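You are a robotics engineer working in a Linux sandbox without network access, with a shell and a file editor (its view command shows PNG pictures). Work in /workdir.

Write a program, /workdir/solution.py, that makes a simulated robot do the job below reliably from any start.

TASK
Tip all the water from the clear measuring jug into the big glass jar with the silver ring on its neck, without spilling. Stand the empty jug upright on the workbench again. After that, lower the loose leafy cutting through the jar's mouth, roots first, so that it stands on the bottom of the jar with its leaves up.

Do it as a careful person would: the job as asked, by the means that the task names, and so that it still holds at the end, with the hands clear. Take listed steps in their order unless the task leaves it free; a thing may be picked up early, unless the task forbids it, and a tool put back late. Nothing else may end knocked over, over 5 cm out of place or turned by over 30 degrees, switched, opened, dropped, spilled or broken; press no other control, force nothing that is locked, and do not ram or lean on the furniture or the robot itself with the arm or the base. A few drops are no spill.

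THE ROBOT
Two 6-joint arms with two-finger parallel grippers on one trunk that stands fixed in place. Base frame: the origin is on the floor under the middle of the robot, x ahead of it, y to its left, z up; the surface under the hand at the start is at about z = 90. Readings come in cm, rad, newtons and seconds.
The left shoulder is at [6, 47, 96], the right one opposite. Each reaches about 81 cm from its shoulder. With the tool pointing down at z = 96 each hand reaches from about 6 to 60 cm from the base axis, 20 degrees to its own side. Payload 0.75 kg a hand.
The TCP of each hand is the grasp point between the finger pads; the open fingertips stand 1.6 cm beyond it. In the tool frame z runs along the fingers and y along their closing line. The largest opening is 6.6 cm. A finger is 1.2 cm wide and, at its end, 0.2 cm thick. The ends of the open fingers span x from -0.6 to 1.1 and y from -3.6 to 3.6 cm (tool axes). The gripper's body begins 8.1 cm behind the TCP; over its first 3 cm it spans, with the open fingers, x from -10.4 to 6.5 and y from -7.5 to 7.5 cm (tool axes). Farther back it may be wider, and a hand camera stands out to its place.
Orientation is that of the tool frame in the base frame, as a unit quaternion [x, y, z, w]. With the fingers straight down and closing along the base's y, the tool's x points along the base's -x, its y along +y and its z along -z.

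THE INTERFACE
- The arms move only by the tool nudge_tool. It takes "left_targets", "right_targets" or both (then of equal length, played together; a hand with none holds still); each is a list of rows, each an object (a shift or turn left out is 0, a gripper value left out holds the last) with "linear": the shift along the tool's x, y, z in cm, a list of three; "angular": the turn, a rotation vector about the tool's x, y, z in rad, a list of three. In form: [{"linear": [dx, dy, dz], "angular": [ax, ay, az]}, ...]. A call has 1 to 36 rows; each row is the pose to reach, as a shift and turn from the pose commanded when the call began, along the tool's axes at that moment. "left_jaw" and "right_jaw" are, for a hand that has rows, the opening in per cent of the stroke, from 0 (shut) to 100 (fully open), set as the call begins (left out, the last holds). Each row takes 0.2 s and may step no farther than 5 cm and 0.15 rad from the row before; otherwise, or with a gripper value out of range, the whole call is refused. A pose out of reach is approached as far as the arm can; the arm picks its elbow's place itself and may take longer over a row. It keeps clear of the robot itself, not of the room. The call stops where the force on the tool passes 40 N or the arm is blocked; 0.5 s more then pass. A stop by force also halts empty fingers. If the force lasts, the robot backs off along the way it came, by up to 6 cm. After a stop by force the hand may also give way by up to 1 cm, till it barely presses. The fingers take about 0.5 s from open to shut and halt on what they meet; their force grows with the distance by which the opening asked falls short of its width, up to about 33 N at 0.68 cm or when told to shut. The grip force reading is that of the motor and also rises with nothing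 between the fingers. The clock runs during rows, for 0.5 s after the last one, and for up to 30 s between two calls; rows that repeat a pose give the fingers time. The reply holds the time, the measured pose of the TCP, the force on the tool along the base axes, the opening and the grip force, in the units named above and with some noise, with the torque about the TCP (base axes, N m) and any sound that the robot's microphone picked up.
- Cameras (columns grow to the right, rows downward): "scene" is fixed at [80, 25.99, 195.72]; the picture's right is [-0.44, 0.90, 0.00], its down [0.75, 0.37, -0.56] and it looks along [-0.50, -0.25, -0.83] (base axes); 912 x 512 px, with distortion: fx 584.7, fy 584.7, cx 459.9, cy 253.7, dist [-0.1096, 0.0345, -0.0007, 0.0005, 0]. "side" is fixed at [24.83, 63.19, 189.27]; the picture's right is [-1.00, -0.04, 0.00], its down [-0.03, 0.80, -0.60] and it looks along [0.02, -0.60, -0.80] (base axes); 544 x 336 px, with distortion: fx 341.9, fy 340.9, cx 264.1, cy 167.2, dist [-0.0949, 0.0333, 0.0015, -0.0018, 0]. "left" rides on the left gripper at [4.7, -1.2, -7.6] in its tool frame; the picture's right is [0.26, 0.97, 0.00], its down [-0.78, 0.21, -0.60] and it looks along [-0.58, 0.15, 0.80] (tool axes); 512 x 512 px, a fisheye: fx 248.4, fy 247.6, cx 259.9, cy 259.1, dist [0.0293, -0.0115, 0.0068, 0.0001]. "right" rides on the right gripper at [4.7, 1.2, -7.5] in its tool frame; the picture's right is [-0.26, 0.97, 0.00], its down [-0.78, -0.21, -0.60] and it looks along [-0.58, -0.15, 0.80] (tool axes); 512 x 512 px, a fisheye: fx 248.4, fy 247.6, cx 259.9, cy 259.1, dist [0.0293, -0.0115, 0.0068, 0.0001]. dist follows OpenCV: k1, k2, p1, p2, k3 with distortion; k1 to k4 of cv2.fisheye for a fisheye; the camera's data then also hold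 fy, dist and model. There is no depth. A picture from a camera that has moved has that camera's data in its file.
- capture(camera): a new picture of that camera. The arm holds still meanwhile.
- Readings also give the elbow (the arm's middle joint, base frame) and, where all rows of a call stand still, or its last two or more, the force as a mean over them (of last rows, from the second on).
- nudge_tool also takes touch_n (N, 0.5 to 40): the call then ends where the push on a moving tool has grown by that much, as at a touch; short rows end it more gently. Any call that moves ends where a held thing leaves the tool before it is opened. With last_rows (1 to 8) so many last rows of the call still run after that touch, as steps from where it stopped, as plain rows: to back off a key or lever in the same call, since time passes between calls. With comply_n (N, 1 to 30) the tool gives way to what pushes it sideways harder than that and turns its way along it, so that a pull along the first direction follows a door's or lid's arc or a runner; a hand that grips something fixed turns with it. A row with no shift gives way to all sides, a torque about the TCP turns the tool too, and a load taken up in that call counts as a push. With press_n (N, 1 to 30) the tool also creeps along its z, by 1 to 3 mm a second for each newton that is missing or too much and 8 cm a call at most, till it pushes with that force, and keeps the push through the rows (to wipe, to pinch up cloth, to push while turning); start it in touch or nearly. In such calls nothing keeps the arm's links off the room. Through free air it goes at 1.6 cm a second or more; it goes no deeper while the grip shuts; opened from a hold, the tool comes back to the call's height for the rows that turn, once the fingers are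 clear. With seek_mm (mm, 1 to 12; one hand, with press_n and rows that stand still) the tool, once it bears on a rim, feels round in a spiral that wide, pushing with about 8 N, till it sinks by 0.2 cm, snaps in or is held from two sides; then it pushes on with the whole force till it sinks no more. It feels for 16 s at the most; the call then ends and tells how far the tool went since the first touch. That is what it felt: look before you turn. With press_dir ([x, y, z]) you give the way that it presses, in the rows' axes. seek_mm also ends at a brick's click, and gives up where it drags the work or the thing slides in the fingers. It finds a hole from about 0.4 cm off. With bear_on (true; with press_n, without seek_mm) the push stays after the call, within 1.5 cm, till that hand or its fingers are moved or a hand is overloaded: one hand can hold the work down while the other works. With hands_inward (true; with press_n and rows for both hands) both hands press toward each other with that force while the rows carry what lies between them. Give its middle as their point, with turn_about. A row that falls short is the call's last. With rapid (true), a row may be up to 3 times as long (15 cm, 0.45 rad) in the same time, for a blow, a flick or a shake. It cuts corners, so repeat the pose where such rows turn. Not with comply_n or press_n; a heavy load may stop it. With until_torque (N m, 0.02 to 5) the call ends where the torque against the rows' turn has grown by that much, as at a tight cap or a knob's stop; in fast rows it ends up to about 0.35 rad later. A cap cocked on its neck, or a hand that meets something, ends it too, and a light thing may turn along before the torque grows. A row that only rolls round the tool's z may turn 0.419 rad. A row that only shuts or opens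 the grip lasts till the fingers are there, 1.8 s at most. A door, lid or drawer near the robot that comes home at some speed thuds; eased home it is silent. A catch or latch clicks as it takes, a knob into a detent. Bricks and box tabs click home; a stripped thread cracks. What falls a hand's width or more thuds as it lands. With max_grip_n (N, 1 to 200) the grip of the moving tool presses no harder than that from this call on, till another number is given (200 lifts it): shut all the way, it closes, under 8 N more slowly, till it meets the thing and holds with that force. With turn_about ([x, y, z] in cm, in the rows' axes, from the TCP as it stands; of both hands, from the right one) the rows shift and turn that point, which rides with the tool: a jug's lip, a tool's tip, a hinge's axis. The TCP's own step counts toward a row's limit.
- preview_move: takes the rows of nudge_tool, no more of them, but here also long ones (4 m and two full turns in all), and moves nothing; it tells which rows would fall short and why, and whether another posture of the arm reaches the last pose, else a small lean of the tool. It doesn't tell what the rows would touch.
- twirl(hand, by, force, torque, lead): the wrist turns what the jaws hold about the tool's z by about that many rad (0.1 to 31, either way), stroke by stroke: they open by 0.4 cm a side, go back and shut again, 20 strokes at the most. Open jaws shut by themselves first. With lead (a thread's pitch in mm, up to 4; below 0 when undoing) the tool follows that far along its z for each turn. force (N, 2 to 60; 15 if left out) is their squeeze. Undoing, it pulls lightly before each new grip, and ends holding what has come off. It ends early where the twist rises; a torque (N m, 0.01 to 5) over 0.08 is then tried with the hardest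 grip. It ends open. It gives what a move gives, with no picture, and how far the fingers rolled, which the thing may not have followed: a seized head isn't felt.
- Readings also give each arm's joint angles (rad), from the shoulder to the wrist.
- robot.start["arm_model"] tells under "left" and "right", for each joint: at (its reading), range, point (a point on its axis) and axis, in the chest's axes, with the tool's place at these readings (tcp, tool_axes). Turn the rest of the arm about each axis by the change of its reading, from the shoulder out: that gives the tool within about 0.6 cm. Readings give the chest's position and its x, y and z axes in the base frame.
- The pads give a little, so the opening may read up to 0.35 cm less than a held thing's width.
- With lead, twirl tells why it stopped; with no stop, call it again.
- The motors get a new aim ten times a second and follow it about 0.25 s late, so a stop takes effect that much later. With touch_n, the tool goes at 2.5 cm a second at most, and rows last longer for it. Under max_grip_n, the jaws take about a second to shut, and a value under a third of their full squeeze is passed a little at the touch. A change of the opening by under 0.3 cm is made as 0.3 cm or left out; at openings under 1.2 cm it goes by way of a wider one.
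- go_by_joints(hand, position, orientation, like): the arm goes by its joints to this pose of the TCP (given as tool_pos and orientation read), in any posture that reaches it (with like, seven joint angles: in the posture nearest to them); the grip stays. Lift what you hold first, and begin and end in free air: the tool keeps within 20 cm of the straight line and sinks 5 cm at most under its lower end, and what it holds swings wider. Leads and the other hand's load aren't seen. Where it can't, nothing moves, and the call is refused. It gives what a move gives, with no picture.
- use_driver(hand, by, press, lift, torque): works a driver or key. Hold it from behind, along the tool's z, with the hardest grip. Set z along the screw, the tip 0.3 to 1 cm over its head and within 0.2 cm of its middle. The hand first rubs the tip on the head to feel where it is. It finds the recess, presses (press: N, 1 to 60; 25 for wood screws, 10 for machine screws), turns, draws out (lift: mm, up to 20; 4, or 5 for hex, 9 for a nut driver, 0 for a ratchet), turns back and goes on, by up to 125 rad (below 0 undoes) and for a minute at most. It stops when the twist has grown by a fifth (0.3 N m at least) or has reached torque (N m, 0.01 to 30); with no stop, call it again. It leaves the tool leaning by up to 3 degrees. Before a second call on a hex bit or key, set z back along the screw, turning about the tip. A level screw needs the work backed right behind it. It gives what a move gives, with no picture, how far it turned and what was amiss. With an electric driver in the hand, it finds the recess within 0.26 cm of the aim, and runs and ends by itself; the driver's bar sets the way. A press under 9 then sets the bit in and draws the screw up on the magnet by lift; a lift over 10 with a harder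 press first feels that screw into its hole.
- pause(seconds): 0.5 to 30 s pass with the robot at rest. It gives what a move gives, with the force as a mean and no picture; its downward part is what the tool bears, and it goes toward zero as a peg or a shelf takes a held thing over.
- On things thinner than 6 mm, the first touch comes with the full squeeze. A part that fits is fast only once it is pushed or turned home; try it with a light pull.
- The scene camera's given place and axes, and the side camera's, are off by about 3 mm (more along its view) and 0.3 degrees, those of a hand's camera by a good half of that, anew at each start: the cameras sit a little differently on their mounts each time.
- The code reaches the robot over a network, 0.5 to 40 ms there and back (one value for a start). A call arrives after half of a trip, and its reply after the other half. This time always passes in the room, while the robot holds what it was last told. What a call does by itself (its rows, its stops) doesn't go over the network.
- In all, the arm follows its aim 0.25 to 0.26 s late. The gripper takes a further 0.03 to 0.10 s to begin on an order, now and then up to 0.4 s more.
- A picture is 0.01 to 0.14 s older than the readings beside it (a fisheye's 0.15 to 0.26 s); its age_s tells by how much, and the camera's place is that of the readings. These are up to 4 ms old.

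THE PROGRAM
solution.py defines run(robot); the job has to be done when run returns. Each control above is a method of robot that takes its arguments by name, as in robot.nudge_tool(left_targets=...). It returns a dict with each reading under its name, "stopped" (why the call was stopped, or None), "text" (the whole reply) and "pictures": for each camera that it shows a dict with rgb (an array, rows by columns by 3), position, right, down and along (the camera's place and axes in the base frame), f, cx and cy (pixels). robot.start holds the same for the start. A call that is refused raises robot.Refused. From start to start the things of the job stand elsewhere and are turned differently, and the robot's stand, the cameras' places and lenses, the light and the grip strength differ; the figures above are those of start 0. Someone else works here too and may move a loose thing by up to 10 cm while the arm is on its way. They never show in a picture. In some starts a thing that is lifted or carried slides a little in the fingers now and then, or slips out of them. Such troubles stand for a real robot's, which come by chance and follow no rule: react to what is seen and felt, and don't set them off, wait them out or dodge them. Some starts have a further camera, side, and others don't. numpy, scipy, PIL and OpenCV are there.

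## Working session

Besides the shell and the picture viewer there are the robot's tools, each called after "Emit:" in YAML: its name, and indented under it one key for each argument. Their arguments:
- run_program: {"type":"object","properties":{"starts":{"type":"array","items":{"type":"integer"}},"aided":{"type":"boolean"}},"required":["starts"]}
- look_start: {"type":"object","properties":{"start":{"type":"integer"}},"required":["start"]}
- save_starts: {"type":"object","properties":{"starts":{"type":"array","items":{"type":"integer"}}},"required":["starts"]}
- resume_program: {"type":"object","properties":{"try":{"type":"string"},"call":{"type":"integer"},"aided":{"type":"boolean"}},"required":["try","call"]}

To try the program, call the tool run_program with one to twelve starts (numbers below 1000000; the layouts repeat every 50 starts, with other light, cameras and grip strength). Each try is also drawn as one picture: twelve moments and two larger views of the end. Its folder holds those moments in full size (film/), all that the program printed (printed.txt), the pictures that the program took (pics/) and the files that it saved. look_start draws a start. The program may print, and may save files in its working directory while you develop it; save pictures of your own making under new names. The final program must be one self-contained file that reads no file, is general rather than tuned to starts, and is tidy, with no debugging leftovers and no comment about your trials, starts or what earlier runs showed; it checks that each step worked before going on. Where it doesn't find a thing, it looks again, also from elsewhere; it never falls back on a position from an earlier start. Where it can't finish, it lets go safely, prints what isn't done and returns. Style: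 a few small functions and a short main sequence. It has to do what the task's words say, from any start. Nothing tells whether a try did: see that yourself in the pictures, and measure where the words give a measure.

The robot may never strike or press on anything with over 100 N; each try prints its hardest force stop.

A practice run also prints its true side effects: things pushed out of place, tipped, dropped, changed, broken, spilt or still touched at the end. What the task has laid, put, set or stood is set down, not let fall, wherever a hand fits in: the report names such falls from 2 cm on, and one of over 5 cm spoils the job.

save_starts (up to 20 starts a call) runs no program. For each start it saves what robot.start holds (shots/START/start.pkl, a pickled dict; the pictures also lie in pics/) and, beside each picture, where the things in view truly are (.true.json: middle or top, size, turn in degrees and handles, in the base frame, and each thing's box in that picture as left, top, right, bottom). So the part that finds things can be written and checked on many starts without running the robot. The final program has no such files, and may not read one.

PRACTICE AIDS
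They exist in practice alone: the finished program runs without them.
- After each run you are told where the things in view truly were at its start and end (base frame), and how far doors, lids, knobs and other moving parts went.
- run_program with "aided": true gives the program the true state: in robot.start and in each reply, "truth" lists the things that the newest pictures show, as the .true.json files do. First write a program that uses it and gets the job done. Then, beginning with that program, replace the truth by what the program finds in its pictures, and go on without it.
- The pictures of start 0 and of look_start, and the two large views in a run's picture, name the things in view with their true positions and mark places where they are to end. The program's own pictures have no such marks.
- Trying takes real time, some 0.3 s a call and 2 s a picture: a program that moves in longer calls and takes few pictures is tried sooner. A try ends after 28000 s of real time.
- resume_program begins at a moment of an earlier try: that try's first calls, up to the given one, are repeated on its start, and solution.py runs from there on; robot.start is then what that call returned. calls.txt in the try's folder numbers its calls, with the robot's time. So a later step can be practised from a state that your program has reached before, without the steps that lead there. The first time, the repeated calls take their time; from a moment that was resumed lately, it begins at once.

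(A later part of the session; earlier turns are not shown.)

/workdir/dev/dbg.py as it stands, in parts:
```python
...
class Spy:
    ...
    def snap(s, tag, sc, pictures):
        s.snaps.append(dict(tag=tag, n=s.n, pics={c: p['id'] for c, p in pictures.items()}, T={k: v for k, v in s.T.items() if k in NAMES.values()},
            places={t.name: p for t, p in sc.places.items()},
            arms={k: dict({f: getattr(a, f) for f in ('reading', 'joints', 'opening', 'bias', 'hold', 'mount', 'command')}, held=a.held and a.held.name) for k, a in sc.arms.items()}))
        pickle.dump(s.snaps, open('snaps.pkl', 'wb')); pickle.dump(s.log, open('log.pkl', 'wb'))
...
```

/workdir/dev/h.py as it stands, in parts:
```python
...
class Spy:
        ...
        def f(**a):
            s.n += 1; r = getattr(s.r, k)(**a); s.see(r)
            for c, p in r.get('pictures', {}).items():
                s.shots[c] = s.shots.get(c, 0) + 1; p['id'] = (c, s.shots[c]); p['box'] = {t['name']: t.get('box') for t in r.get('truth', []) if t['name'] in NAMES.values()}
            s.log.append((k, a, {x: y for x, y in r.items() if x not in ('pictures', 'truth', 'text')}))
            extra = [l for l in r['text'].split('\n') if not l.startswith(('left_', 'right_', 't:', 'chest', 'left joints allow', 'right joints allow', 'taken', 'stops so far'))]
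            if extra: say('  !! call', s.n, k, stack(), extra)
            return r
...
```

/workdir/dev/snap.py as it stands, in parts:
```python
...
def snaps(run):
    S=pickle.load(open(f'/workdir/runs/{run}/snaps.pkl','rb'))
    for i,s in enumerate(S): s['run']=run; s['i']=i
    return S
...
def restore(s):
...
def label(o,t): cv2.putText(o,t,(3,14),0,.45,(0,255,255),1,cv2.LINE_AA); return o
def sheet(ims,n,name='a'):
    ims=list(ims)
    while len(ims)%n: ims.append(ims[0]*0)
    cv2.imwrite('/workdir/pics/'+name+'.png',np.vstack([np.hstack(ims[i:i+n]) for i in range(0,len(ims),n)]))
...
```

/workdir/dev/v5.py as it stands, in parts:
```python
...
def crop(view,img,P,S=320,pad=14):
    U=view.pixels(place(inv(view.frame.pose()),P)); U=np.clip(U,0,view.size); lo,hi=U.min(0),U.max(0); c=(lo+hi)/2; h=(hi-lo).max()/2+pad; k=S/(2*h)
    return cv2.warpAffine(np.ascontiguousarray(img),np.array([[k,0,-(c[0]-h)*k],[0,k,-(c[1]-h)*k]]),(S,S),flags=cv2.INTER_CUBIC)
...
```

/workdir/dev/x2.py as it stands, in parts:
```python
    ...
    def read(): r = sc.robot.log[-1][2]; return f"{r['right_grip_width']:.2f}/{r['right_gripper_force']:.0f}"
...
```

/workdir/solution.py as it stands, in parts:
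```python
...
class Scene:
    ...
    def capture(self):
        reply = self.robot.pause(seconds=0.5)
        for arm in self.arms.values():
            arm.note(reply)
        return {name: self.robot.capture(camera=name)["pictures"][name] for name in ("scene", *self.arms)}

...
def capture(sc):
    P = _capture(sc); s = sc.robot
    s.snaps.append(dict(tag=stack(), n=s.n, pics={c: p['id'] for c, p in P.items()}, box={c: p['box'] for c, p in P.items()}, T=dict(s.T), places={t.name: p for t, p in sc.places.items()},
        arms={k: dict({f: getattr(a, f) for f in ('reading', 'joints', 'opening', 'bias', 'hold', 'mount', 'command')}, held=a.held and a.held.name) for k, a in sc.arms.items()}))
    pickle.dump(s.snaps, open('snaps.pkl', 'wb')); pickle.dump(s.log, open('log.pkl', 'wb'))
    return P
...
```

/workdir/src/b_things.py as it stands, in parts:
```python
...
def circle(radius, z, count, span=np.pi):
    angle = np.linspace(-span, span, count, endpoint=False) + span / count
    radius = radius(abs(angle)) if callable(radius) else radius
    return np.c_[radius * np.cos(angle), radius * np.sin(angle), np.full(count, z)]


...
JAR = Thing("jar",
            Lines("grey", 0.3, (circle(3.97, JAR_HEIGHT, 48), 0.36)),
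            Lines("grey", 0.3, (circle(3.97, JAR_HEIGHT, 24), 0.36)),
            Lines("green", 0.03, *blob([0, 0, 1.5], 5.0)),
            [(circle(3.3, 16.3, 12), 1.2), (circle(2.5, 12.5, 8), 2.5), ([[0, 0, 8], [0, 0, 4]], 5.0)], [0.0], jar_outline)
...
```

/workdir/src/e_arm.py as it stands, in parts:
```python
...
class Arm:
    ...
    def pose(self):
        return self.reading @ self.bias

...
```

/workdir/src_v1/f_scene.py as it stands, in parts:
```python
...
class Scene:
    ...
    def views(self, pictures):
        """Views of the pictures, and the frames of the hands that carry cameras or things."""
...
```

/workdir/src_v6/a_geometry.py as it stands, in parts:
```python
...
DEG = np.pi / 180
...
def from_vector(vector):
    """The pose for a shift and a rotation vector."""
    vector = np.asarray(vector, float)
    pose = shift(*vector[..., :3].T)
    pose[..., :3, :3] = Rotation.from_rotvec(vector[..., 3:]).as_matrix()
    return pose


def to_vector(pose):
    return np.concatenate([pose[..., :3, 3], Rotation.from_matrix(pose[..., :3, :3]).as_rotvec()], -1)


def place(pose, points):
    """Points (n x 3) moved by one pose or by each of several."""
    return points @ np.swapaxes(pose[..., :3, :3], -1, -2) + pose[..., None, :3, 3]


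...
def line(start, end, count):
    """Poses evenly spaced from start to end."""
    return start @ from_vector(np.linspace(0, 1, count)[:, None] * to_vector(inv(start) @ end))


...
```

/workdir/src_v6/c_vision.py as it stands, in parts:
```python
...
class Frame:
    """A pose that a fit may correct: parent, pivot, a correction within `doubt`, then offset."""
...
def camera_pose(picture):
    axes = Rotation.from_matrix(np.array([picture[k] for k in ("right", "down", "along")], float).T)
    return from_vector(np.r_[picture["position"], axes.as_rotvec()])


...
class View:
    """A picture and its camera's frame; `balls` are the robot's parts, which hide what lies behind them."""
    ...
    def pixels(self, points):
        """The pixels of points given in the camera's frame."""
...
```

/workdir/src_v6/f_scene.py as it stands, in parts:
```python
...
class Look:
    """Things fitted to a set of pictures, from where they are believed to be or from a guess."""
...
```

```bash
cd /workdir && cat > /tmp/a.py <<'EOF'
exec(open('/workdir/dev/snap.py').read())
run='025_start63'; S=snaps(run); ims=[]
for i,c in (14,'scene'),(15,'scene'),(17,'scene'):
    sc,P=restore(S[i]); L=Look(sc,P,[]); v=L.views[c]; j=sc.places[JAR][:3,3]
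    X,Y=np.meshgrid(np.linspace(-14,18,480),np.linspace(22,-10,480)); pts=np.c_[X.ravel()+j[0],Y.ravel()+j[1],np.full(X.size,90.)]
    u=v.pixels(place(inv(v.frame.pose()),pts)).reshape(480,480,2).astype(np.float32)
    o=np.clip(cv2.remap(np.ascontiguousarray(P[c]['rgb'][...,::-1]),u,None,cv2.INTER_CUBIC)*1.5,0,255).astype(np.uint8)
    px=lambda x,y:(int((x+14)*15),int((22-y)*15))
    cv2.circle(o,px(0,0),int(4.7*15),(0,255,255),1); b=58*DEG; cv2.line(o,px(0,0),px(15*np.cos(b),15*np.sin(b)),(0,0,255),1)
    ims.append(label(o,f'{i} {c} bench plane, 15 px/cm'))
sheet(ims,3)
log=pickle.load(open(f'/workdir/runs/{run}/log.pkl','rb'))
for i in range(85,101):
    k,a,r=log[i]
    if k=='nudge_tool': print(i+1,r['t'],len(a['left_targets']),np.array(a['left_targets'][-1]['linear']),np.array(a['left_targets'][-1]['angular'])/DEG,r['left_tool_pos'],r['left_grip_width'])
EOF
python /tmp/a.py
```

```text
87 152.0 10 [-0.56  0.06 -1.29] [-4.97 -2.13 -0.02] [50.91, 16.98, 121.77] 0.81
88 154.2 8 [-1.27  0.96 -1.38] [-2.47 -1.17  2.93] [49.85, 16.34, 122.78] 0.81
89 156.3 8 [-1.12  0.7  -0.68] [-2.26 -0.74  3.27] [49.26, 15.9, 124.15] 0.81
94 174.3 17 [-1.3 -0.4  0.2] [0.89 3.89 8.78] [48.67, 15.27, 126.06] 0.81
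95 176.7 9 [-1.18 -1.5   0.33] [-0.99  0.72  4.6 ] [48.77, 13.56, 124.99] 0.81
96 179.0 9 [-0.96  0.2  -0.64] [-2.3   0.13  3.78] [48.22, 12.78, 125.65] 0.81
101 183.8 6 [-0.76  0.04 -0.48] [-1.07 -0.95  2.07] [47.72, 12.16, 126.16] 0.78
```

View /workdir/pics/a.png

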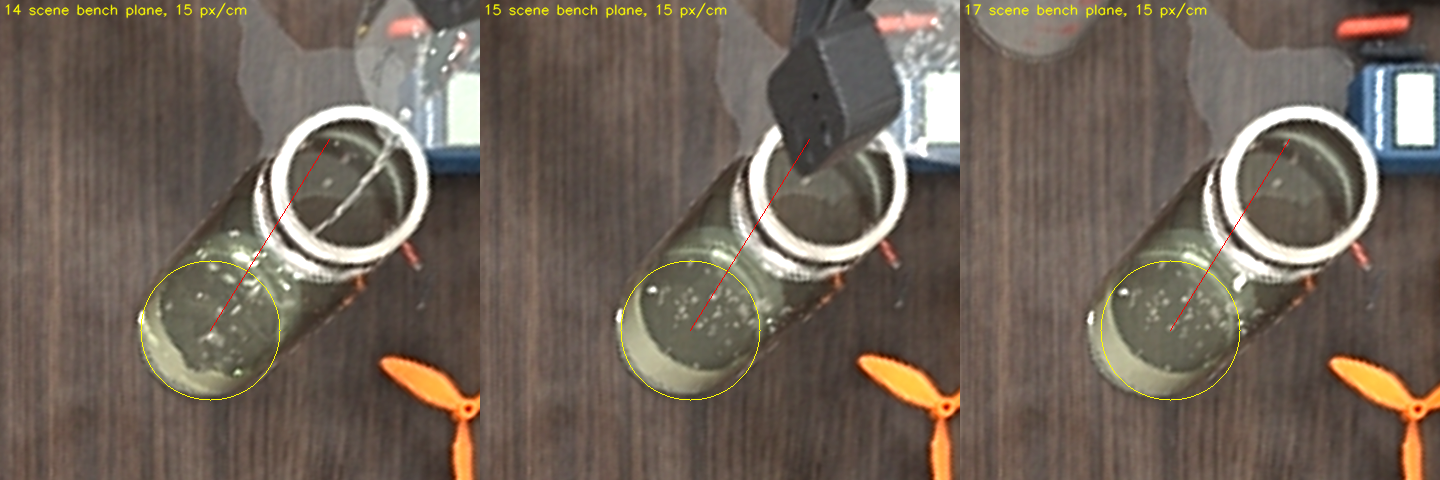

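```bash
cd /workdir && cat > dev/pud.py <<'EOF'
exec(open('/workdir/dev/snap.py').read())
# pud.py run... : the bench below the jug's base, before and after pouring
ims=[]
for run in sorted(f.split('/')[-2] for a in sys.argv[1:] for f in _g.glob(f'/workdir/runs/{a}*/snaps.pkl')):
    S=snaps(run); P=[s for s in S if s['tag']=='pour' and any(a['held']=='jug' for a in s['arms'].values())]
    if not P: continue
    a=[a for a in P[-1]['arms'].values() if a['held']][0]; p=a['reading']@a['bias']@a['hold']; c=p[:3,3]; row=[]
    for s in S[0],S[-1]:
        sc,Q=restore(s); v=Look(sc,{'scene':Q['scene']},[]).views['scene']; N=150
        X,Y=np.meshgrid(np.linspace(-10,10,N),np.linspace(10,-10,N)); pts=np.c_[X.ravel()+c[0],Y.ravel()+c[1],np.full(X.size,90.)]
        u=v.pixels(place(inv(v.frame.pose()),pts)).reshape(N,N,2).astype(np.float32)
        row.append(np.clip(cv2.remap(np.ascontiguousarray(Q['scene']['rgb'][...,::-1]),u,None,cv2.INTER_CUBIC)*1.6,0,255).astype(np.uint8))
    ims.append(label(np.hstack(row),run))
sheet(ims,5)
EOF
python dev/pud.py 023 024 025 016
```

```text
(no output)
```

View /workdir/pics/a.png

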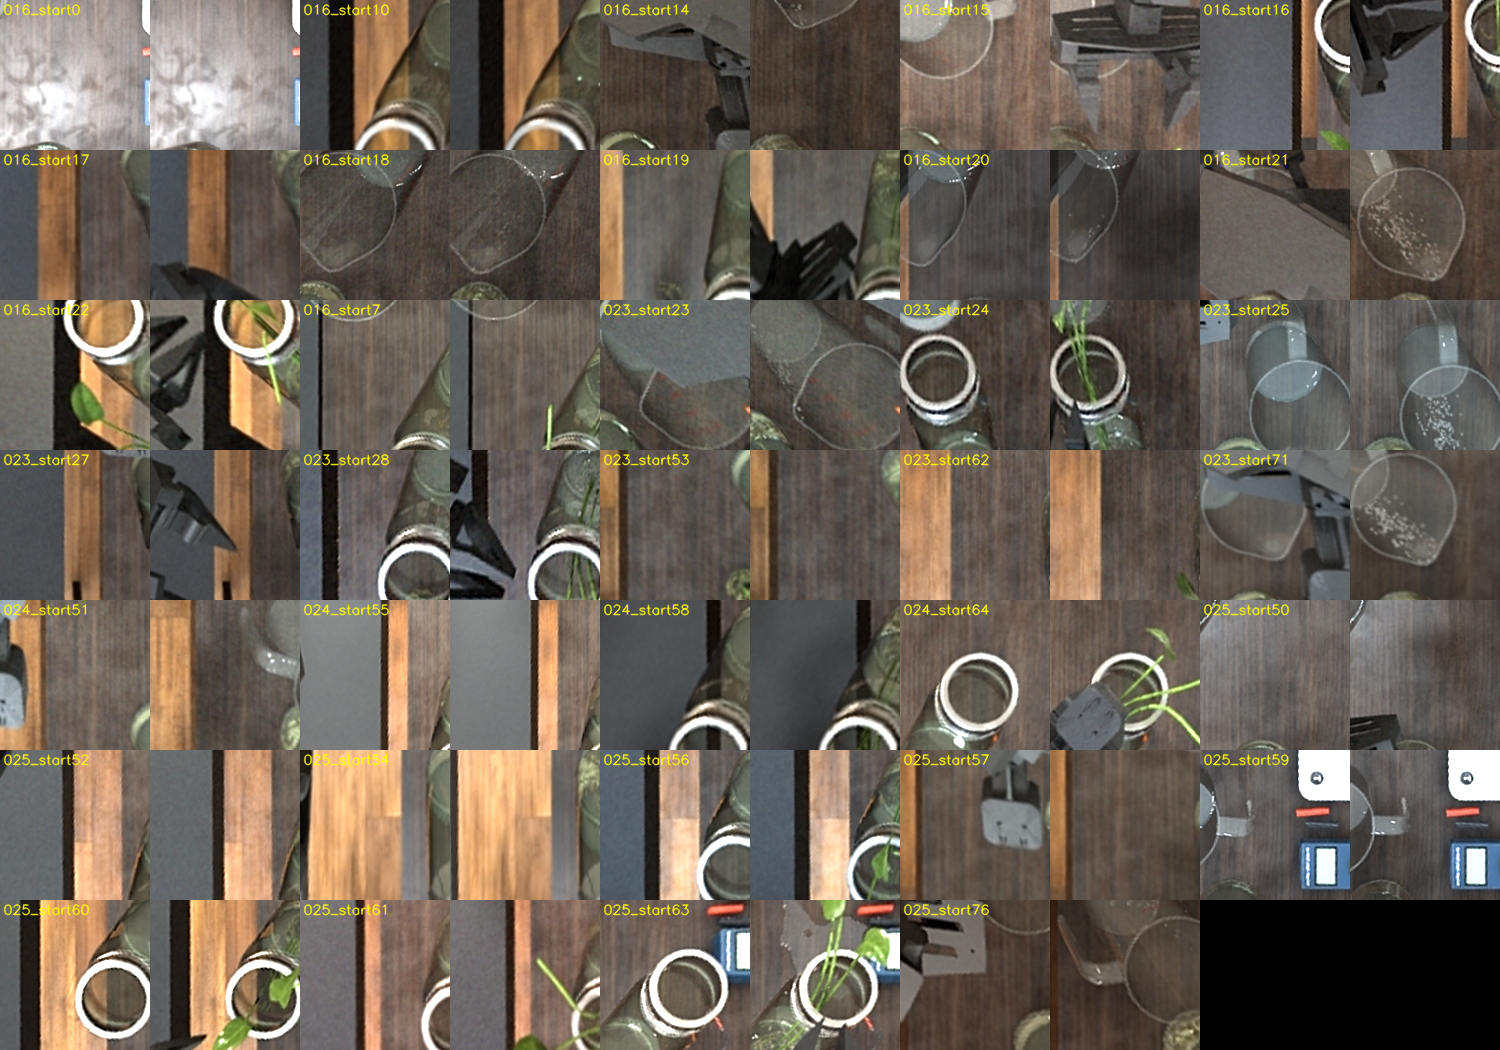

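```bash
cd /workdir && sed -n 86,102p runs/025_start63/calls.txt | cut -c1-100; python - <<'EOF'
import pickle
log=pickle.load(open('/workdir/runs/025_start63/log.pkl','rb'))
calls=[log[i][1] for i in (93,94,95)]
open('/workdir/solution.py','w').write('''import time
CALLS=%r
def run(robot):
    def shot(): 
        for c in 'scene','right','left': r=robot.capture(camera=c)
        print('shot',r.get('t'))
    time.sleep(13); shot()
    for a in CALLS:
        r=robot.nudge_tool(**a); print(r['t'],r['left_tool_pos']); shot()
'''%calls)
EOF
```

```text
86 147.9 s capture
87 152.0 s nudge_tool
88 154.2 s nudge_tool
89 156.3 s nudge_tool
90 157.3 s pause
91 157.4 s capture
92 157.4 s capture
93 157.5 s capture
94 174.3 s nudge_tool
95 176.7 s nudge_tool
96 179.0 s nudge_tool
97 180.0 s pause
98 180.1 s capture
99 180.1 s capture
100 180.2 s capture
101 183.8 s nudge_tool
102 186.2 s nudge_tool
```

Emit:
resume_program:
  try: "025_start63"
  call: 93
  aided: true

```text
start 63: the program ran to its end; ended at 180 s after 15 calls; force stops 0; side effects: jug tipped; spilled 10 ml or g; jug is still touched; something was spilt; picture: runs/026_start63/film.png
truly, at the start (base frame, cm): measuring jug middle [38.0, 30.2, 97.2], turned 6.0 degrees; big mason jar middle [43.8, 6.5, 98.7], turned -80.0 degrees; workbench top top [63.5, -18.0, 90.0], turned -90.0 degrees; pothos cutting middle [41.0, -23.0, 103.9], turned -47.0 degrees; mason jar top [43.8, 6.5, 90.4], turned -80.0 degrees; bottle opener middle [40.5, 60.4, 90.6], turned -146.0 degrees; pliers middle [56.4, -44.1, 90.8], turned -90.0 degrees; case clip middle [52.8, 62.1, 91.3], turned to -0.0 degrees (shut 0.0, open 90.0); kitchen scale tare button middle [58.9, 31.5, 91.9], slid to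 -0.0 (shut 0.0, open 0.2); second drone motor middle [56.7, -26.2, 91.9], turned to -0.0 degrees (shut 0.0, open 360.0); sponge middle [63.0, -53.5, 91.6]; 9 mm heat-shrink tube middle [61.2, 57.9, 90.6], turned -90.0 degrees; 9 mm heat-shrink tube middle [61.1, 58.9, 90.6], turned -90.0 degrees; 9 mm heat-shrink tube middle [61.1, 59.9, 90.6], turned -90.0 degrees; 9 mm heat-shrink tube middle [61.2, 60.9, 90.6], turned -90.0 degrees; 9 mm heat-shrink tube middle [61.2, 61.9, 90.6], turned -90.0 degrees
truly, at the end (base frame, cm): measuring jug middle [48.8, 14.5, 117.6], turned 59.0 degrees; big mason jar middle [43.8, 6.5, 98.7], turned -80.0 degrees; workbench top top [63.5, -18.0, 90.0], turned -90.0 degrees; pothos cutting middle [41.0, -23.0, 103.9], turned -47.0 degrees; mason jar top [43.8, 6.5, 90.4], turned -80.0 degrees; jar ring middle [43.8, 6.5, 106.6], turned -80.0 degrees; pack C yellow plug middle [65.0, 16.8, 101.0], turned 5.0 degrees; red battery lead middle [64.8, 12.6, 100.0]; black battery lead middle [65.3, 12.5, 100.3]; pack C white balance plug middle [66.0, 14.8, 97.8], turned 0.0 degrees; battery pack middle [65.0, 10.0, 93.7], turned -90.0 degrees; second drone motor middle [56.7, -26.2, 91.9], turned to -0.0 degrees (shut 0.0, open 360.0); pack checker middle [61.2, 20.0, 91.3], turned -90.0 degrees; frame screw middle [86.6, 14.1, 121.4], turned -89.0 degrees; frame screw middle [86.6, 10.6, 121.4], turned -79.0 degrees; 9 mm heat-shrink tube middle [59.7, 25.0, 90.4], turned -93.0 degrees
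truly, parts that move: case clip turns from 0 (shut) to 90 (open) degrees: -0 at the start, -0 to -0 on the way, -0 at the end; kitchen scale tare button slides from 0 (shut) to 2 (open) mm: -0 at the start, -0 to -0 on the way, -0 at the end; second drone motor turns from 0 (shut) to 360 (open) degrees: -0 at the start, -0 to -0 on the way, -0 at the end
shot None
174.6 [48.67, 15.28, 126.13]
shot None
177.1 [48.78, 13.56, 125.01]
shot None
179.6 [48.24, 12.91, 125.84]
shot None
```

```bash
cd /workdir && ls runs/026_start63/pics | grep png | tr '\n' ' '; cat > dev/crop.py <<'EOF'
exec(open('/workdir/dev/snap.py').read())
# crop.py run x y : crops of all scene/right pictures round a jar at x y
run=sys.argv[1]; j=np.array([float(sys.argv[2]),float(sys.argv[3]),90]); rows=[]
for c,size,pt in ('scene',190,[3,7,16]),('right',150,[3,7,16]):
    ims=[]
    for f in sorted(_g.glob(f'/workdir/runs/{run}/pics/*_{c}.png'))[-int(sys.argv[4]):]:
        p=json.load(open(f[:-3]+'json')); p['rgb']=cv2.imread(f)[...,::-1]; v=View(p,Frame(camera_pose(p),[0]*6),np.zeros((1,4)))
        u=v.pixels(place(inv(v.frame.pose()),(j+pt)[None]))[0]; W=1520//int(sys.argv[4]); k=W/size; M=np.array([[k,0,-(u[0]-size*.5)*k],[0,k,-(u[1]-size*.5)*k]])
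        ims.append(label(np.clip(cv2.warpAffine(cv2.imread(f),M,(W,W),flags=cv2.INTER_CUBIC)*1.4,0,255).astype(np.uint8),f.split('/')[-1]))
    rows+=ims
sheet(rows,int(sys.argv[4]))
EOF
python dev/crop.py 026_start63 43.8 6.5 4
```

```text
111_right.png 112_scene.png 113_right.png 114_left.png 116_scene.png 117_right.png 118_left.png 120_scene.png 121_right.png 122_left.png 124_scene.png 125_right.png 126_left.png 
```

View /workdir/pics/a.png

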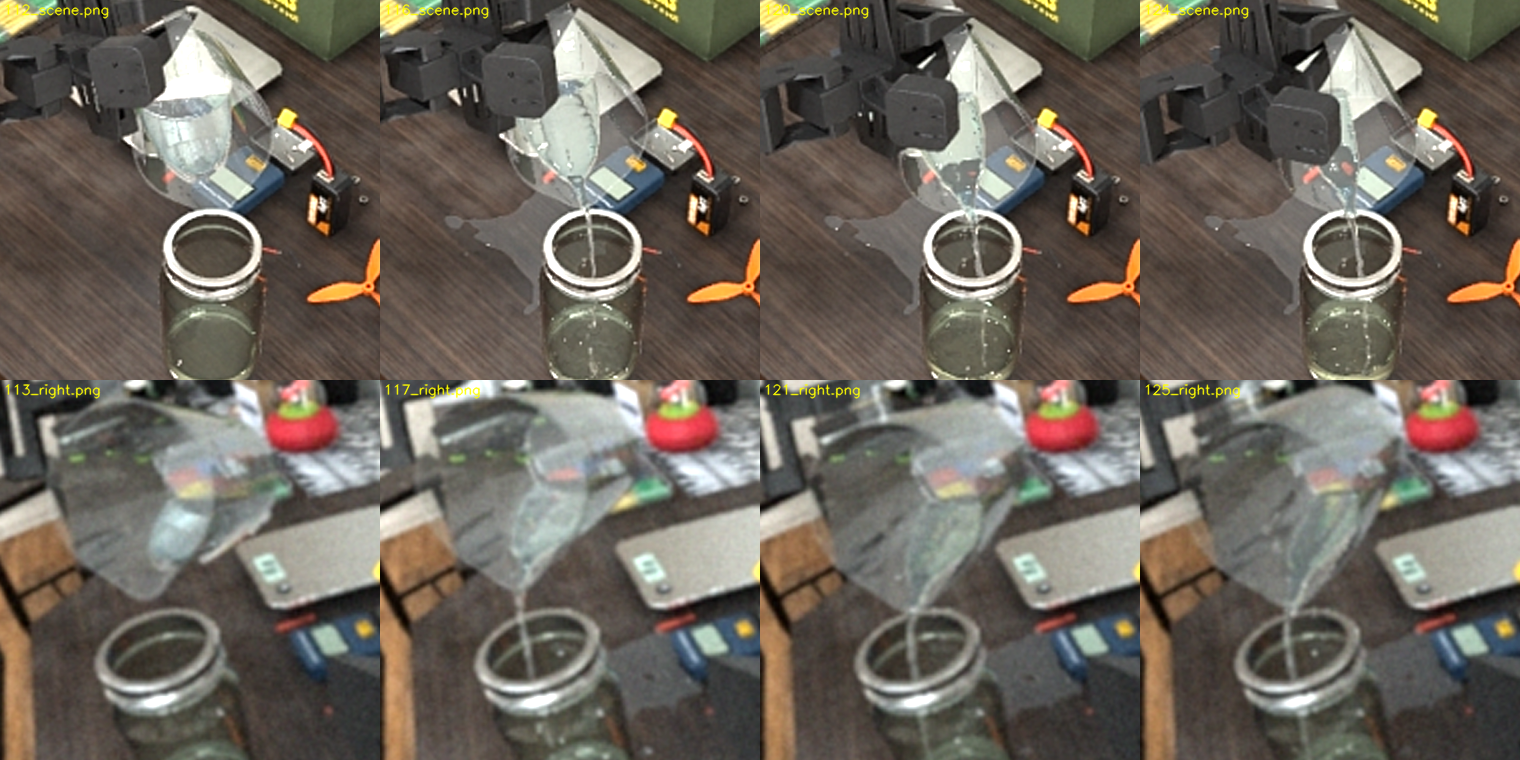

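```bash
cd /workdir && python - <<'EOF'
import pickle
log=pickle.load(open('/workdir/runs/025_start63/log.pkl','rb'))
src=open('/workdir/src/a_geometry.py').read()
open('/workdir/solution.py','w').write(src+'''
ROWS=%r
def run(robot):
    P=[np.eye(4)]+[from_vector(r['linear']+r['angular']) for r in ROWS]
    for a,b in (0,7),(7,9),(9,11),(11,13),(13,15),(15,17):
        r=robot.nudge_tool(left_targets=[dict(linear=v[:3].tolist(),angular=v[3:].tolist()) for v in to_vector(inv(P[a])@np.array(P[a+1:b+1]))])
        print(r['t'],r['left_tool_pos'],r['left_joint angles'])
        for c in 'scene','right': robot.capture(camera=c)
'''%log[93][1]['left_targets'])
EOF
```

```text
(no output)
```

Emit:
resume_program:
  try: "025_start63"
  call: 93
  aided: true

```text
start 63: the program ran to its end; ended at 165 s after 18 calls; force stops 0; side effects: jug tipped; jug is still touched; picture: runs/027_start63/film.png
truly, at the start (base frame, cm): measuring jug middle [38.0, 30.2, 97.2], turned 6.0 degrees; big mason jar middle [43.8, 6.5, 98.7], turned -80.0 degrees; workbench top top [63.5, -18.0, 90.0], turned -90.0 degrees; pothos cutting middle [41.0, -23.0, 103.9], turned -47.0 degrees; mason jar top [43.8, 6.5, 90.4], turned -80.0 degrees; bottle opener middle [40.5, 60.4, 90.6], turned -146.0 degrees; pliers middle [56.4, -44.1, 90.8], turned -90.0 degrees; case clip middle [52.8, 62.1, 91.3], turned to -0.0 degrees (shut 0.0, open 90.0); kitchen scale tare button middle [58.9, 31.5, 91.9], slid to -0.0 (shut 0.0, open 0.2); second drone motor middle [56.7, -26.2, 91.9], turned to -0.0 degrees (shut 0.0, open 360.0); sponge middle [63.0, -53.5, 91.6]; 9 mm heat-shrink tube middle [61.2, 57.9, 90.6], turned -90.0 degrees; 9 mm heat-shrink tube middle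 [61.1, 58.9, 90.6], turned -90.0 degrees; 9 mm heat-shrink tube middle [61.1, 59.9, 90.6], turned -90.0 degrees; 9 mm heat-shrink tube middle [61.2, 60.9, 90.6], turned -90.0 degrees; 9 mm heat-shrink tube middle [61.2, 61.9, 90.6], turned -90.0 degrees
truly, at the end (base frame, cm): measuring jug middle [48.8, 15.6, 117.8], turned 64.0 degrees; big mason jar middle [43.8, 6.5, 98.7], turned -80.0 degrees; workbench top top [63.5, -18.0, 90.0], turned -90.0 degrees; pothos cutting middle [41.0, -23.0, 103.9], turned -47.0 degrees; mason jar top [43.8, 6.5, 90.4], turned -80.0 degrees; jar ring middle [43.8, 6.5, 106.6], turned -80.0 degrees; pack C yellow plug middle [65.0, 16.8, 101.0], turned 5.0 degrees; red battery lead middle [64.8, 12.6, 100.0]; black battery lead middle [65.3, 12.5, 100.3]; pack C white balance plug middle [66.0, 14.8, 97.8], turned 0.0 degrees; battery pack middle [65.0, 10.0, 93.7], turned -90.0 degrees; second drone motor middle [56.7, -26.2, 91.9], turned to -0.0 degrees (shut 0.0, open 360.0); pack checker middle [61.2, 20.0, 91.3], turned -90.0 degrees; frame screw middle [86.6, 14.1, 121.4], turned -89.0 degrees; frame screw middle [86.6, 10.6, 121.4], turned -79.0 degrees; 9 mm heat-shrink tube middle [59.7, 25.0, 90.4], turned -93.0 degrees
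truly, parts that move: case clip turns from 0 (shut) to 90 (open) degrees: -0 at the start, -0 to -0 on the way, -0 at the end; kitchen scale tare button slides from 0 (shut) to 2 (open) mm: -0 at the start, -0 to -0 on the way, -0 at the end; second drone motor turns from 0 (shut) to 360 (open) degrees: -0 at the start, -0 to -0 on the way, -0 at the end
159.4 [48.74, 15.96, 125.62] [0.902, 0.047, 0.0, 1.429, -1.285, 0.841, 0.173]
160.5 [48.68, 15.92, 126.03] [0.908, 0.052, 0.0, 1.41, -1.281, 0.86, 0.141]
161.5 [48.76, 15.75, 126.04] [0.909, 0.061, 0.0, 1.395, -1.272, 0.869, 0.112]
162.6 [48.66, 15.53, 126.12] [0.92, 0.073, 0.0, 1.372, -1.262, 0.894, 0.079]
163.6 [48.74, 15.37, 126.19] [0.922, 0.082, 0.0, 1.356, -1.255, 0.901, 0.049]
164.7 [48.73, 15.2, 126.15] [0.927, 0.091, 0.0, 1.342, -1.25, 0.918, 0.035]
```

```bash
cd /workdir && python dev/crop.py 027_start63 43.8 6.5 6
```

```text
(no output)
```

View /workdir/pics/a.png

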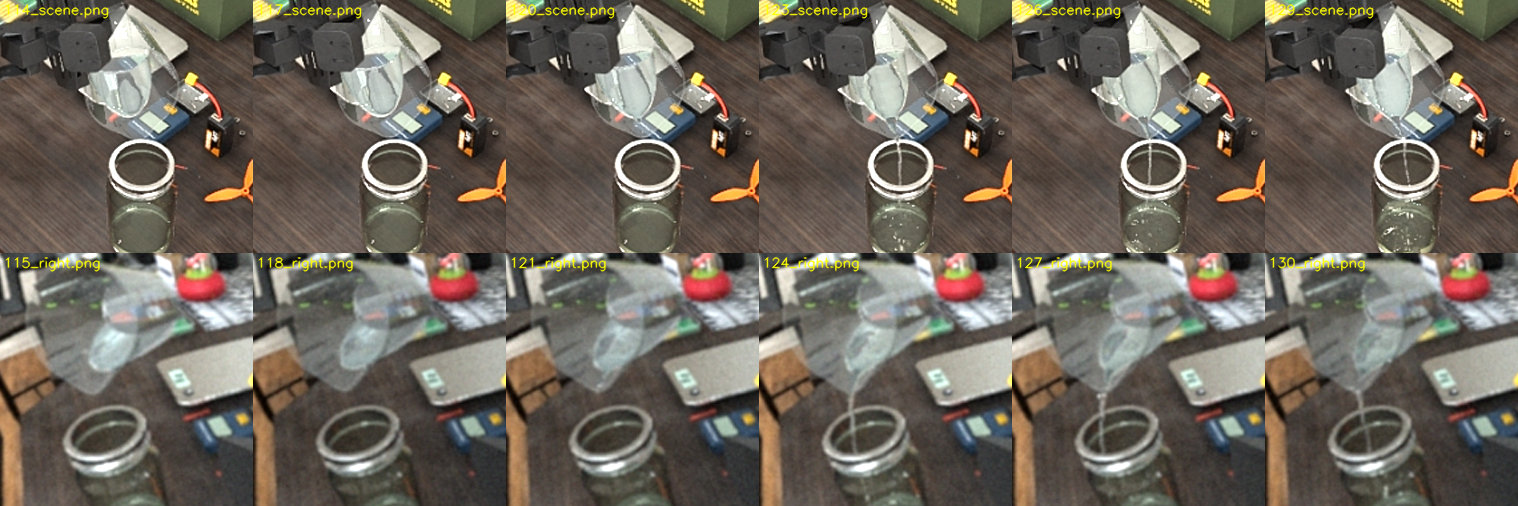

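```bash
cd /workdir && cat > dev/x3.py <<'EOF'
import pickle,sys
# x3.py wait cuts... : replay call 94 of 025_start63 in pieces
log=pickle.load(open('/workdir/runs/025_start63/log.pkl','rb'))
src=open('/workdir/src/a_geometry.py').read(); cuts=[0]+[int(x) for x in sys.argv[2:]]
open('/workdir/solution.py','w').write(src+'''
import time
ROWS=%r
def run(robot):
    time.sleep(%s)
    P=[np.eye(4)]+[from_vector(r['linear']+r['angular']) for r in ROWS]
    for a,b in %r:
        r=robot.nudge_tool(left_targets=[dict(linear=v[:3].tolist(),angular=v[3:].tolist()) for v in to_vector(inv(P[a])@np.array(P[a+1:b+1]))])
        for c in 'scene','right': robot.capture(camera=c)
'''%(log[93][1]['left_targets'],sys.argv[1],list(zip(cuts,cuts[1:]))))
EOF
python dev/x3.py 0 17
```

```text
(no output)
```

Emit:
resume_program:
  try: "025_start63"
  call: 93
  aided: true

```text
start 63: the program ran to its end; ended at 162 s after 3 calls; force stops 0; side effects: jug tipped; jug is still touched; picture: runs/028_start63/film.png
truly, at the start (base frame, cm): measuring jug middle [38.0, 30.2, 97.2], turned 6.0 degrees; big mason jar middle [43.8, 6.5, 98.7], turned -80.0 degrees; workbench top top [63.5, -18.0, 90.0], turned -90.0 degrees; pothos cutting middle [41.0, -23.0, 103.9], turned -47.0 degrees; mason jar top [43.8, 6.5, 90.4], turned -80.0 degrees; bottle opener middle [40.5, 60.4, 90.6], turned -146.0 degrees; pliers middle [56.4, -44.1, 90.8], turned -90.0 degrees; case clip middle [52.8, 62.1, 91.3], turned to -0.0 degrees (shut 0.0, open 90.0); kitchen scale tare button middle [58.9, 31.5, 91.9], slid to -0.0 (shut 0.0, open 0.2); second drone motor middle [56.7, -26.2, 91.9], turned to -0.0 degrees (shut 0.0, open 360.0); sponge middle [63.0, -53.5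, 91.6]; 9 mm heat-shrink tube middle [61.2, 57.9, 90.6], turned -90.0 degrees; 9 mm heat-shrink tube middle [61.1, 58.9, 90.6], turned -90.0 degrees; 9 mm heat-shrink tube middle [61.1, 59.9, 90.6], turned -90.0 degrees; 9 mm heat-shrink tube middle [61.2, 60.9, 90.6], turned -90.0 degrees; 9 mm heat-shrink tube middle [61.2, 61.9, 90.6], turned -90.0 degrees
truly, at the end (base frame, cm): measuring jug middle [48.7, 15.7, 117.7], turned 64.0 degrees; big mason jar middle [43.8, 6.5, 98.7], turned -80.0 degrees; workbench top top [63.5, -18.0, 90.0], turned -90.0 degrees; pothos cutting middle [41.0, -23.0, 103.9], turned -47.0 degrees; jar ring middle [43.8, 6.5, 106.6], turned -80.0 degrees; pack C yellow plug middle [65.0, 16.8, 101.0], turned 5.0 degrees; red battery lead middle [64.8, 12.6, 100.0]; black battery lead middle [65.3, 12.5, 100.3]; pack C white balance plug middle [66.0, 14.8, 97.8], turned 0.0 degrees; battery pack middle [65.0, 10.0, 93.7], turned -90.0 degrees; second drone motor middle [56.7, -26.2, 91.9], turned to -0.0 degrees (shut 0.0, open 360.0); pack checker middle [61.2, 20.0, 91.3], turned -90.0 degrees; frame screw middle [86.6, 14.1, 121.4], turned -89.0 degrees; frame screw middle [86.6, 10.6, 121.4], turned -79.0 degrees; 9 mm heat-shrink tube middle [59.7, 25.0, 90.4], turned -93.0 degrees; 9 mm heat-shrink tube middle [58.5, 26.7, 90.4], turned -85.0 degrees
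truly, parts that move: case clip turns from 0 (shut) to 90 (open) degrees: -0 at the start, -0 to -0 on the way, -0 at the end; kitchen scale tare button slides from 0 (shut) to 2 (open) mm: -0 at the start, -0 to -0 on the way, -0 at the end; second drone motor turns from 0 (shut) to 360 (open) degrees: -0 at the start, -0 to -0 on the way, -0 at the end
```

```bash
cd /workdir; cat mk.sh; wc -l src/*; cat src/h_steps.py
```

```text
#!/bin/bash
# mk.sh [0|1|final]
cd /workdir
if [ "$1" = final ]; then cat src/*.py > solution.py; else (cat src/*.py; echo "CHEAT=$1; MODE='$2'"; cat dev/h.py) > solution.py; fi
python -m py_compile solution.py && wc -l solution.py
   88 src/a_geometry.py
  115 src/b_things.py
  211 src/c_vision.py
   82 src/d_kinematics.py
   92 src/e_arm.py
  114 src/f_scene.py
  196 src/g_plan.py
  288 src/h_steps.py
 1186 total
# ---------------------------------------------------------------- the steps

RAISED = np.array([0, -0.5, 1.38, 0, 1.9, 0])
SURVEYS = np.array([[0.5, -0.58, 1.47, 0, 1.88, -1.0], [0.65, -0.15, 1.1, 0.2, 1.93, -0.6],
                    [1.3, -0.2, 0.98, -0.3, 1.93, 0.6]])


def park(scene, posture=SURVEYS[0]):
    for arm in scene.arms.values():
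        scene.travel(arm, posture * JOINT_SIGN[arm.side])


def survey(scene, things):
    """Look over the bench, from one posture after another, till the things are found."""
    for posture in SURVEYS:
        park(scene, posture)
        pictures = scene.capture()
        things = [thing for thing in things if not scene.find(pictures, thing)]
        if not things:
            return park(scene)
    raise Trouble(f"the {things[0].name} is not to be found")


def differs(pose, other, by):
    change = to_vector(inv(pose) @ other)
    return norm(change[:3]) > by or norm(change[3:]) > 7 * by * DEG


def off_axis(scene, thing):
    return norm((scene.where(thing) - scene.places[JAR])[:2, 3])


def close_in(scene, thing, plan):
    """Bring the fingers round the thing by the hand's own camera. They narrow before their wide roots come near it."""
    arm = plan.arm
    for distance in 3.7, 2.8, 1.3, -0.3:
        if distance < 0:
            arm.jaws(arm.gape)
        cameras = scene.look(thing).cameras(thing)
        seen = arm.side in cameras or (distance > 3 and cameras)
        if not seen or differs(scene.places[thing], plan.way[0], 2.2):
            raise Trouble(f"the {thing.name} is not where it was")
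        target = scene.places[thing] @ plan.grasp @ shift(z=-distance)
        arm.follow(target)
        arm.settle(target, 0.3)


def grip(scene, thing, plan):
    arm = plan.arm
    scene.tried.append(plan.grasp)
    arm.gape = 3.3 if thing is JUG and plan.grasp[2, 3] > 11 else 2.1
    arm.jaws(arm.gape + 1)
    scene.travel(arm, plan.joints[0])
    try:
        close_in(scene, thing, plan)
    except Trouble:
        arm.swing(plan.joints[:1])
        raise
    arm.held, arm.trail, arm.spot = thing, [arm.pose], scene.places[thing]
    arm.hold = arm.first_hold = inv(arm.pose) @ scene.places[thing]
    arm.jaws(0)
    if arm.empty:
        raise Trouble(f"the fingers missed the {thing.name}")


def carry(arm, poses, pace=CAREFUL):
    """Take the held thing through poses, and remember the way."""
    tools = np.reshape(poses, (-1, 4, 4)) @ inv(arm.hold)
    arm.trail += list(tools)
    arm.follow(tools, pace)


def watch(scene, arm, closely=False):
    """Measure the held thing and the jar afresh; gives whether the jar stands where it stood."""
    jar, look = scene.places[JAR], scene.look(arm.held)
    if look.misses(JAR):
        raise Trouble("the jar is not where it was")
    if arm.empty or not set(look.cameras(arm.held)) - {arm.side if closely else None}:
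        raise Trouble(f"the {arm.held.name} is not seen in the fingers")
    if norm((arm.hold @ inv(arm.first_hold))[:3, 3]) > (2 if arm.held.heavy else 3.2):
        raise Trouble(f"the {arm.held.name} has slid in the fingers")
    return not differs(scene.places[JAR], jar, 2)


def watch_at_jar(scene, arm, closely):
    if not watch(scene, arm, closely):
        raise Trouble("the jar has moved")


def height_of(scene, thing):
    return scene.where(thing)[2, 3] - BENCH


def release(scene, arm):
    scene.places[arm.held] = upright(scene.where(arm.held))
    arm.held, arm.slipped, start = None, False, arm.pose
    arm.jaws(arm.gape)
    for distance in 0.5, 1, 1.6, 2.4, 3.5, 5, APPROACH:
        arm.follow(start @ shift(z=-distance))


def set_down(scene, arm, friction):
    """Lower the held thing till it is on its spot, or pushes on it harder than friction does; ease off and let go."""
    least, easy = np.inf, arm.command
    for _ in range(12):
        height = scene.where(arm.held)[2, 3] - arm.spot[2, 3]
        if height < least - 0.15:
            least, easy = height, arm.command
        if height < (-1 if arm.held.heavy else -0.05) or arm.upthrust > np.interp(height, [0.3, 1.5], [friction + 3, 25]):
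            break
        arm.follow(shift(z=height - 0.4) @ arm.spot @ inv(arm.hold), SLOW)
    arm.play([easy], SLOW)
    release(scene, arm)


def put_back(scene, arm):
    """Take the held thing back the way it came, a little higher where the arm reaches, and stand it down."""
    trail = np.array(arm.trail)
    nearest = norm(to_vector(inv(arm.pose) @ trail) * [1, 1, 1, 10, 10, 10], axis=1).argmin()
    back = max((shift(z=up) @ trail[:nearest + 1][::-1] for up in (1.5, 0)),
               key=lambda path: min(ease_of(solve(arm.side, path)).min(), 0.05))[:-1]
    for first in range(0, len(back), 6):
        arm.follow(back[first:first + 6])
    arm.spot = shift(*arm.spot[:3, 3]) @ turn("z", heading(trail[0] @ arm.hold))
    arm.follow(shift(z=2.2) @ arm.spot @ inv(arm.hold))
    friction = arm.upthrust
    scene.look(arm.held)
    arm.settle(shift(z=1.2) @ arm.spot @ inv(arm.hold), 0.3)
    set_down(scene, arm, friction)


def turn_round(scene, job, score):
    """Slide and turn the thing on the bench, if that gives its job a much better score."""
    ways = shifting_ways(scene, job, 3 * score)
    plan = best_plan(scene, job.thing, job.loose_grasps, ways, slice(0)) if ways else NO_PLAN
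    if plan.score:
        grip(scene, job.thing, plan)
        for poses in np.array_split(plan.way[1:], 3):
            carry(plan.arm, poses, (1.0, 0.06))
        release(scene, plan.arm)
        survey(scene, [job.thing])


def post_lookout(scene, job, plan):
    """Bring the free hand's camera to where it sees the work at the jar."""
    other = scene.other(plan.arm)
    points = np.vstack([place(scene.places[JAR], JAR.lines.points), place(plan.way[job.key], job.watched)])
    working = arm_balls(plan.arm.side, plan.joints[1:], gripper_balls(1))
    busy = np.concatenate([working, place_balls(plan.way, job.thing.balls)], 1)
    other.jaws(STROKE)
    scene.travel(other, lookout(scene, other, points, working[job.key], busy))


def fetch(scene, job):
    """Lift the thing and bring it to the jar; gives the arm and the heading that the thing has there."""
    plan = job_plan(scene, job)
    if plan.score < 0.06:
        turn_round(scene, job, plan.score)
        plan = job_plan(scene, job)
    if not plan.score:
        raise Trouble(f"the {job.thing.name} is out of reach")
    arm = plan.arm
    grip(scene, job.thing, plan)
    carry(arm, plan.way[1])
    arm.settle(plan.way[1] @ inv(arm.hold), 1.5)
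    watch(scene, arm)
    for _ in range(5):
        plan = job_plan(scene, job)
        if not plan.score:
            break
        post_lookout(scene, job, plan)
        for leg in np.array_split(plan.way[2:job.carry], 2):
            if not watch(scene, arm) or differs(inv(plan.grasp), arm.hold, 2):
                break
            carry(arm, leg)
        else:
            if watch(scene, arm):
                return arm, heading(plan.way[job.carry])
    raise Trouble(f"there is no way to bring the {job.thing.name} to the jar")


def pour(scene):
    survey(scene, [JAR, JUG, CUTTING])
    arm, bearing = fetch(scene, POUR)
    for tilt in range(14, 103, 4):
        carry(arm, pouring(scene.places[JAR], bearing, tilt * DEG), (0.4, 0.012) if tilt > 50 else (0.9, 0.04))
        if tilt in (22, 34, 46, 58, 70, 82, 102):
            watch_at_jar(scene, arm, closely=tilt == 34)
    scene.robot.pause(seconds=3)
    if lean(scene.where(JUG)) < 93 * DEG:
        raise Trouble("the jug does not tip far enough")


def stand_jug(scene):
    if scene.holder(JUG):
        put_back(scene, scene.holder(JUG))
    park(scene)
    if not scene.look(JUG).cameras(JUG):
        survey(scene, [JUG])


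def pass_mouth(scene, arm):
    """Lower the roots into the jar's mouth. If they catch on the ring, lift them straight up and aim a little aside."""
    for aside in np.vstack([np.zeros((2, 3)), circle(0.3, 0, 5)[[0, 2, 4, 1, 3]], circle(0.55, 0, 8)]):
        for heights in (2.3, 2.0, 1.7), (1.3, 1.0, 0.7), (0.4, -1.1):
            watch_at_jar(scene, arm, closely=True)
            for height in heights:
                target = shift(*aside) @ over_jar(scene.places[JAR], heading(scene.where(CUTTING)), JAR_HEIGHT + height)
                arm.follow(target @ inv(arm.hold), SLOW)
        scene.look(CUTTING)
        if height_of(scene, CUTTING) < JAR_HEIGHT - 0.65:
            return
        arm.play([shift(z=3.5) @ arm.command], SLOW)
    raise Trouble("the roots do not pass the jar's mouth")


def lower_into_jar(scene, arm):
    """Go straight down from the mouth; further looks correct only the height."""
    entry = upright(scene.where(CUTTING)) @ inv(arm.hold)
    for height in 13, 6, 1.5:
        end = shift(z=BENCH + JAR_FLOOR - (entry @ arm.hold)[2, 3]) @ entry
        arm.spot, arm.trail = end @ arm.hold, [end]
        arm.follow(shift(z=height) @ end, (1.0, 0.03))
        if height > 2:
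            scene.look(CUTTING)
    set_down(scene, arm, arm.upthrust)


def plant(scene):
    survey(scene, [JAR, CUTTING])
    if off_axis(scene, CUTTING) < 3:
        return
    arm, _ = fetch(scene, PLANT)
    pass_mouth(scene, arm)
    lower_into_jar(scene, arm)
    seen = scene.look(CUTTING).cameras(CUTTING)
    park(scene)
    if not seen or off_axis(scene, CUTTING) > 3:
        raise Trouble("the cutting is not seen standing in the jar")


def bears(scene, arm):
    """Whether the hand still bears its thing; a light one may hang on it after it has slipped."""
    if arm.held.heavy or not arm.empty:
        return not arm.empty
    return len(scene.look(arm.held).cameras(arm.held)) > 1 and height_of(scene, arm.held) > 1.5


def let_go(scene):
    """Stand down whatever is held, see where the things are now, and draw back the hands."""
    for arm in scene.arms.values():
        if arm.held:
            (put_back if bears(scene, arm) else release)(scene, arm)
    pictures = scene.capture()
    for thing in list(scene.places):
        scene.find(pictures, thing)
    park(scene)


def succeeds(step, scene):
    try:
        step(scene)
    except (Trouble, ValueError, scene.robot.Refused) as trouble:
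        print(f"{step.__name__.replace('_', ' ')}: {trouble}")
        return False
    return True


def attempt(step, scene):
    """Do a step; after a trouble, let go and begin it anew."""
    for _ in range(5):
        if succeeds(step, scene):
            return True
        if not any(succeeds(let_go, scene) for _ in range(3)):
            break
    return False


def raise_hands(scene):
    park(scene, RAISED)


def run(robot):
    scene, steps = Scene(robot), [raise_hands, pour, stand_jug, plant]
    while steps and attempt(steps[0], scene):
        steps.pop(0)
    if steps:
        print("Not done:", ", ".join(step.__name__.replace("_", " ") for step in steps))
```

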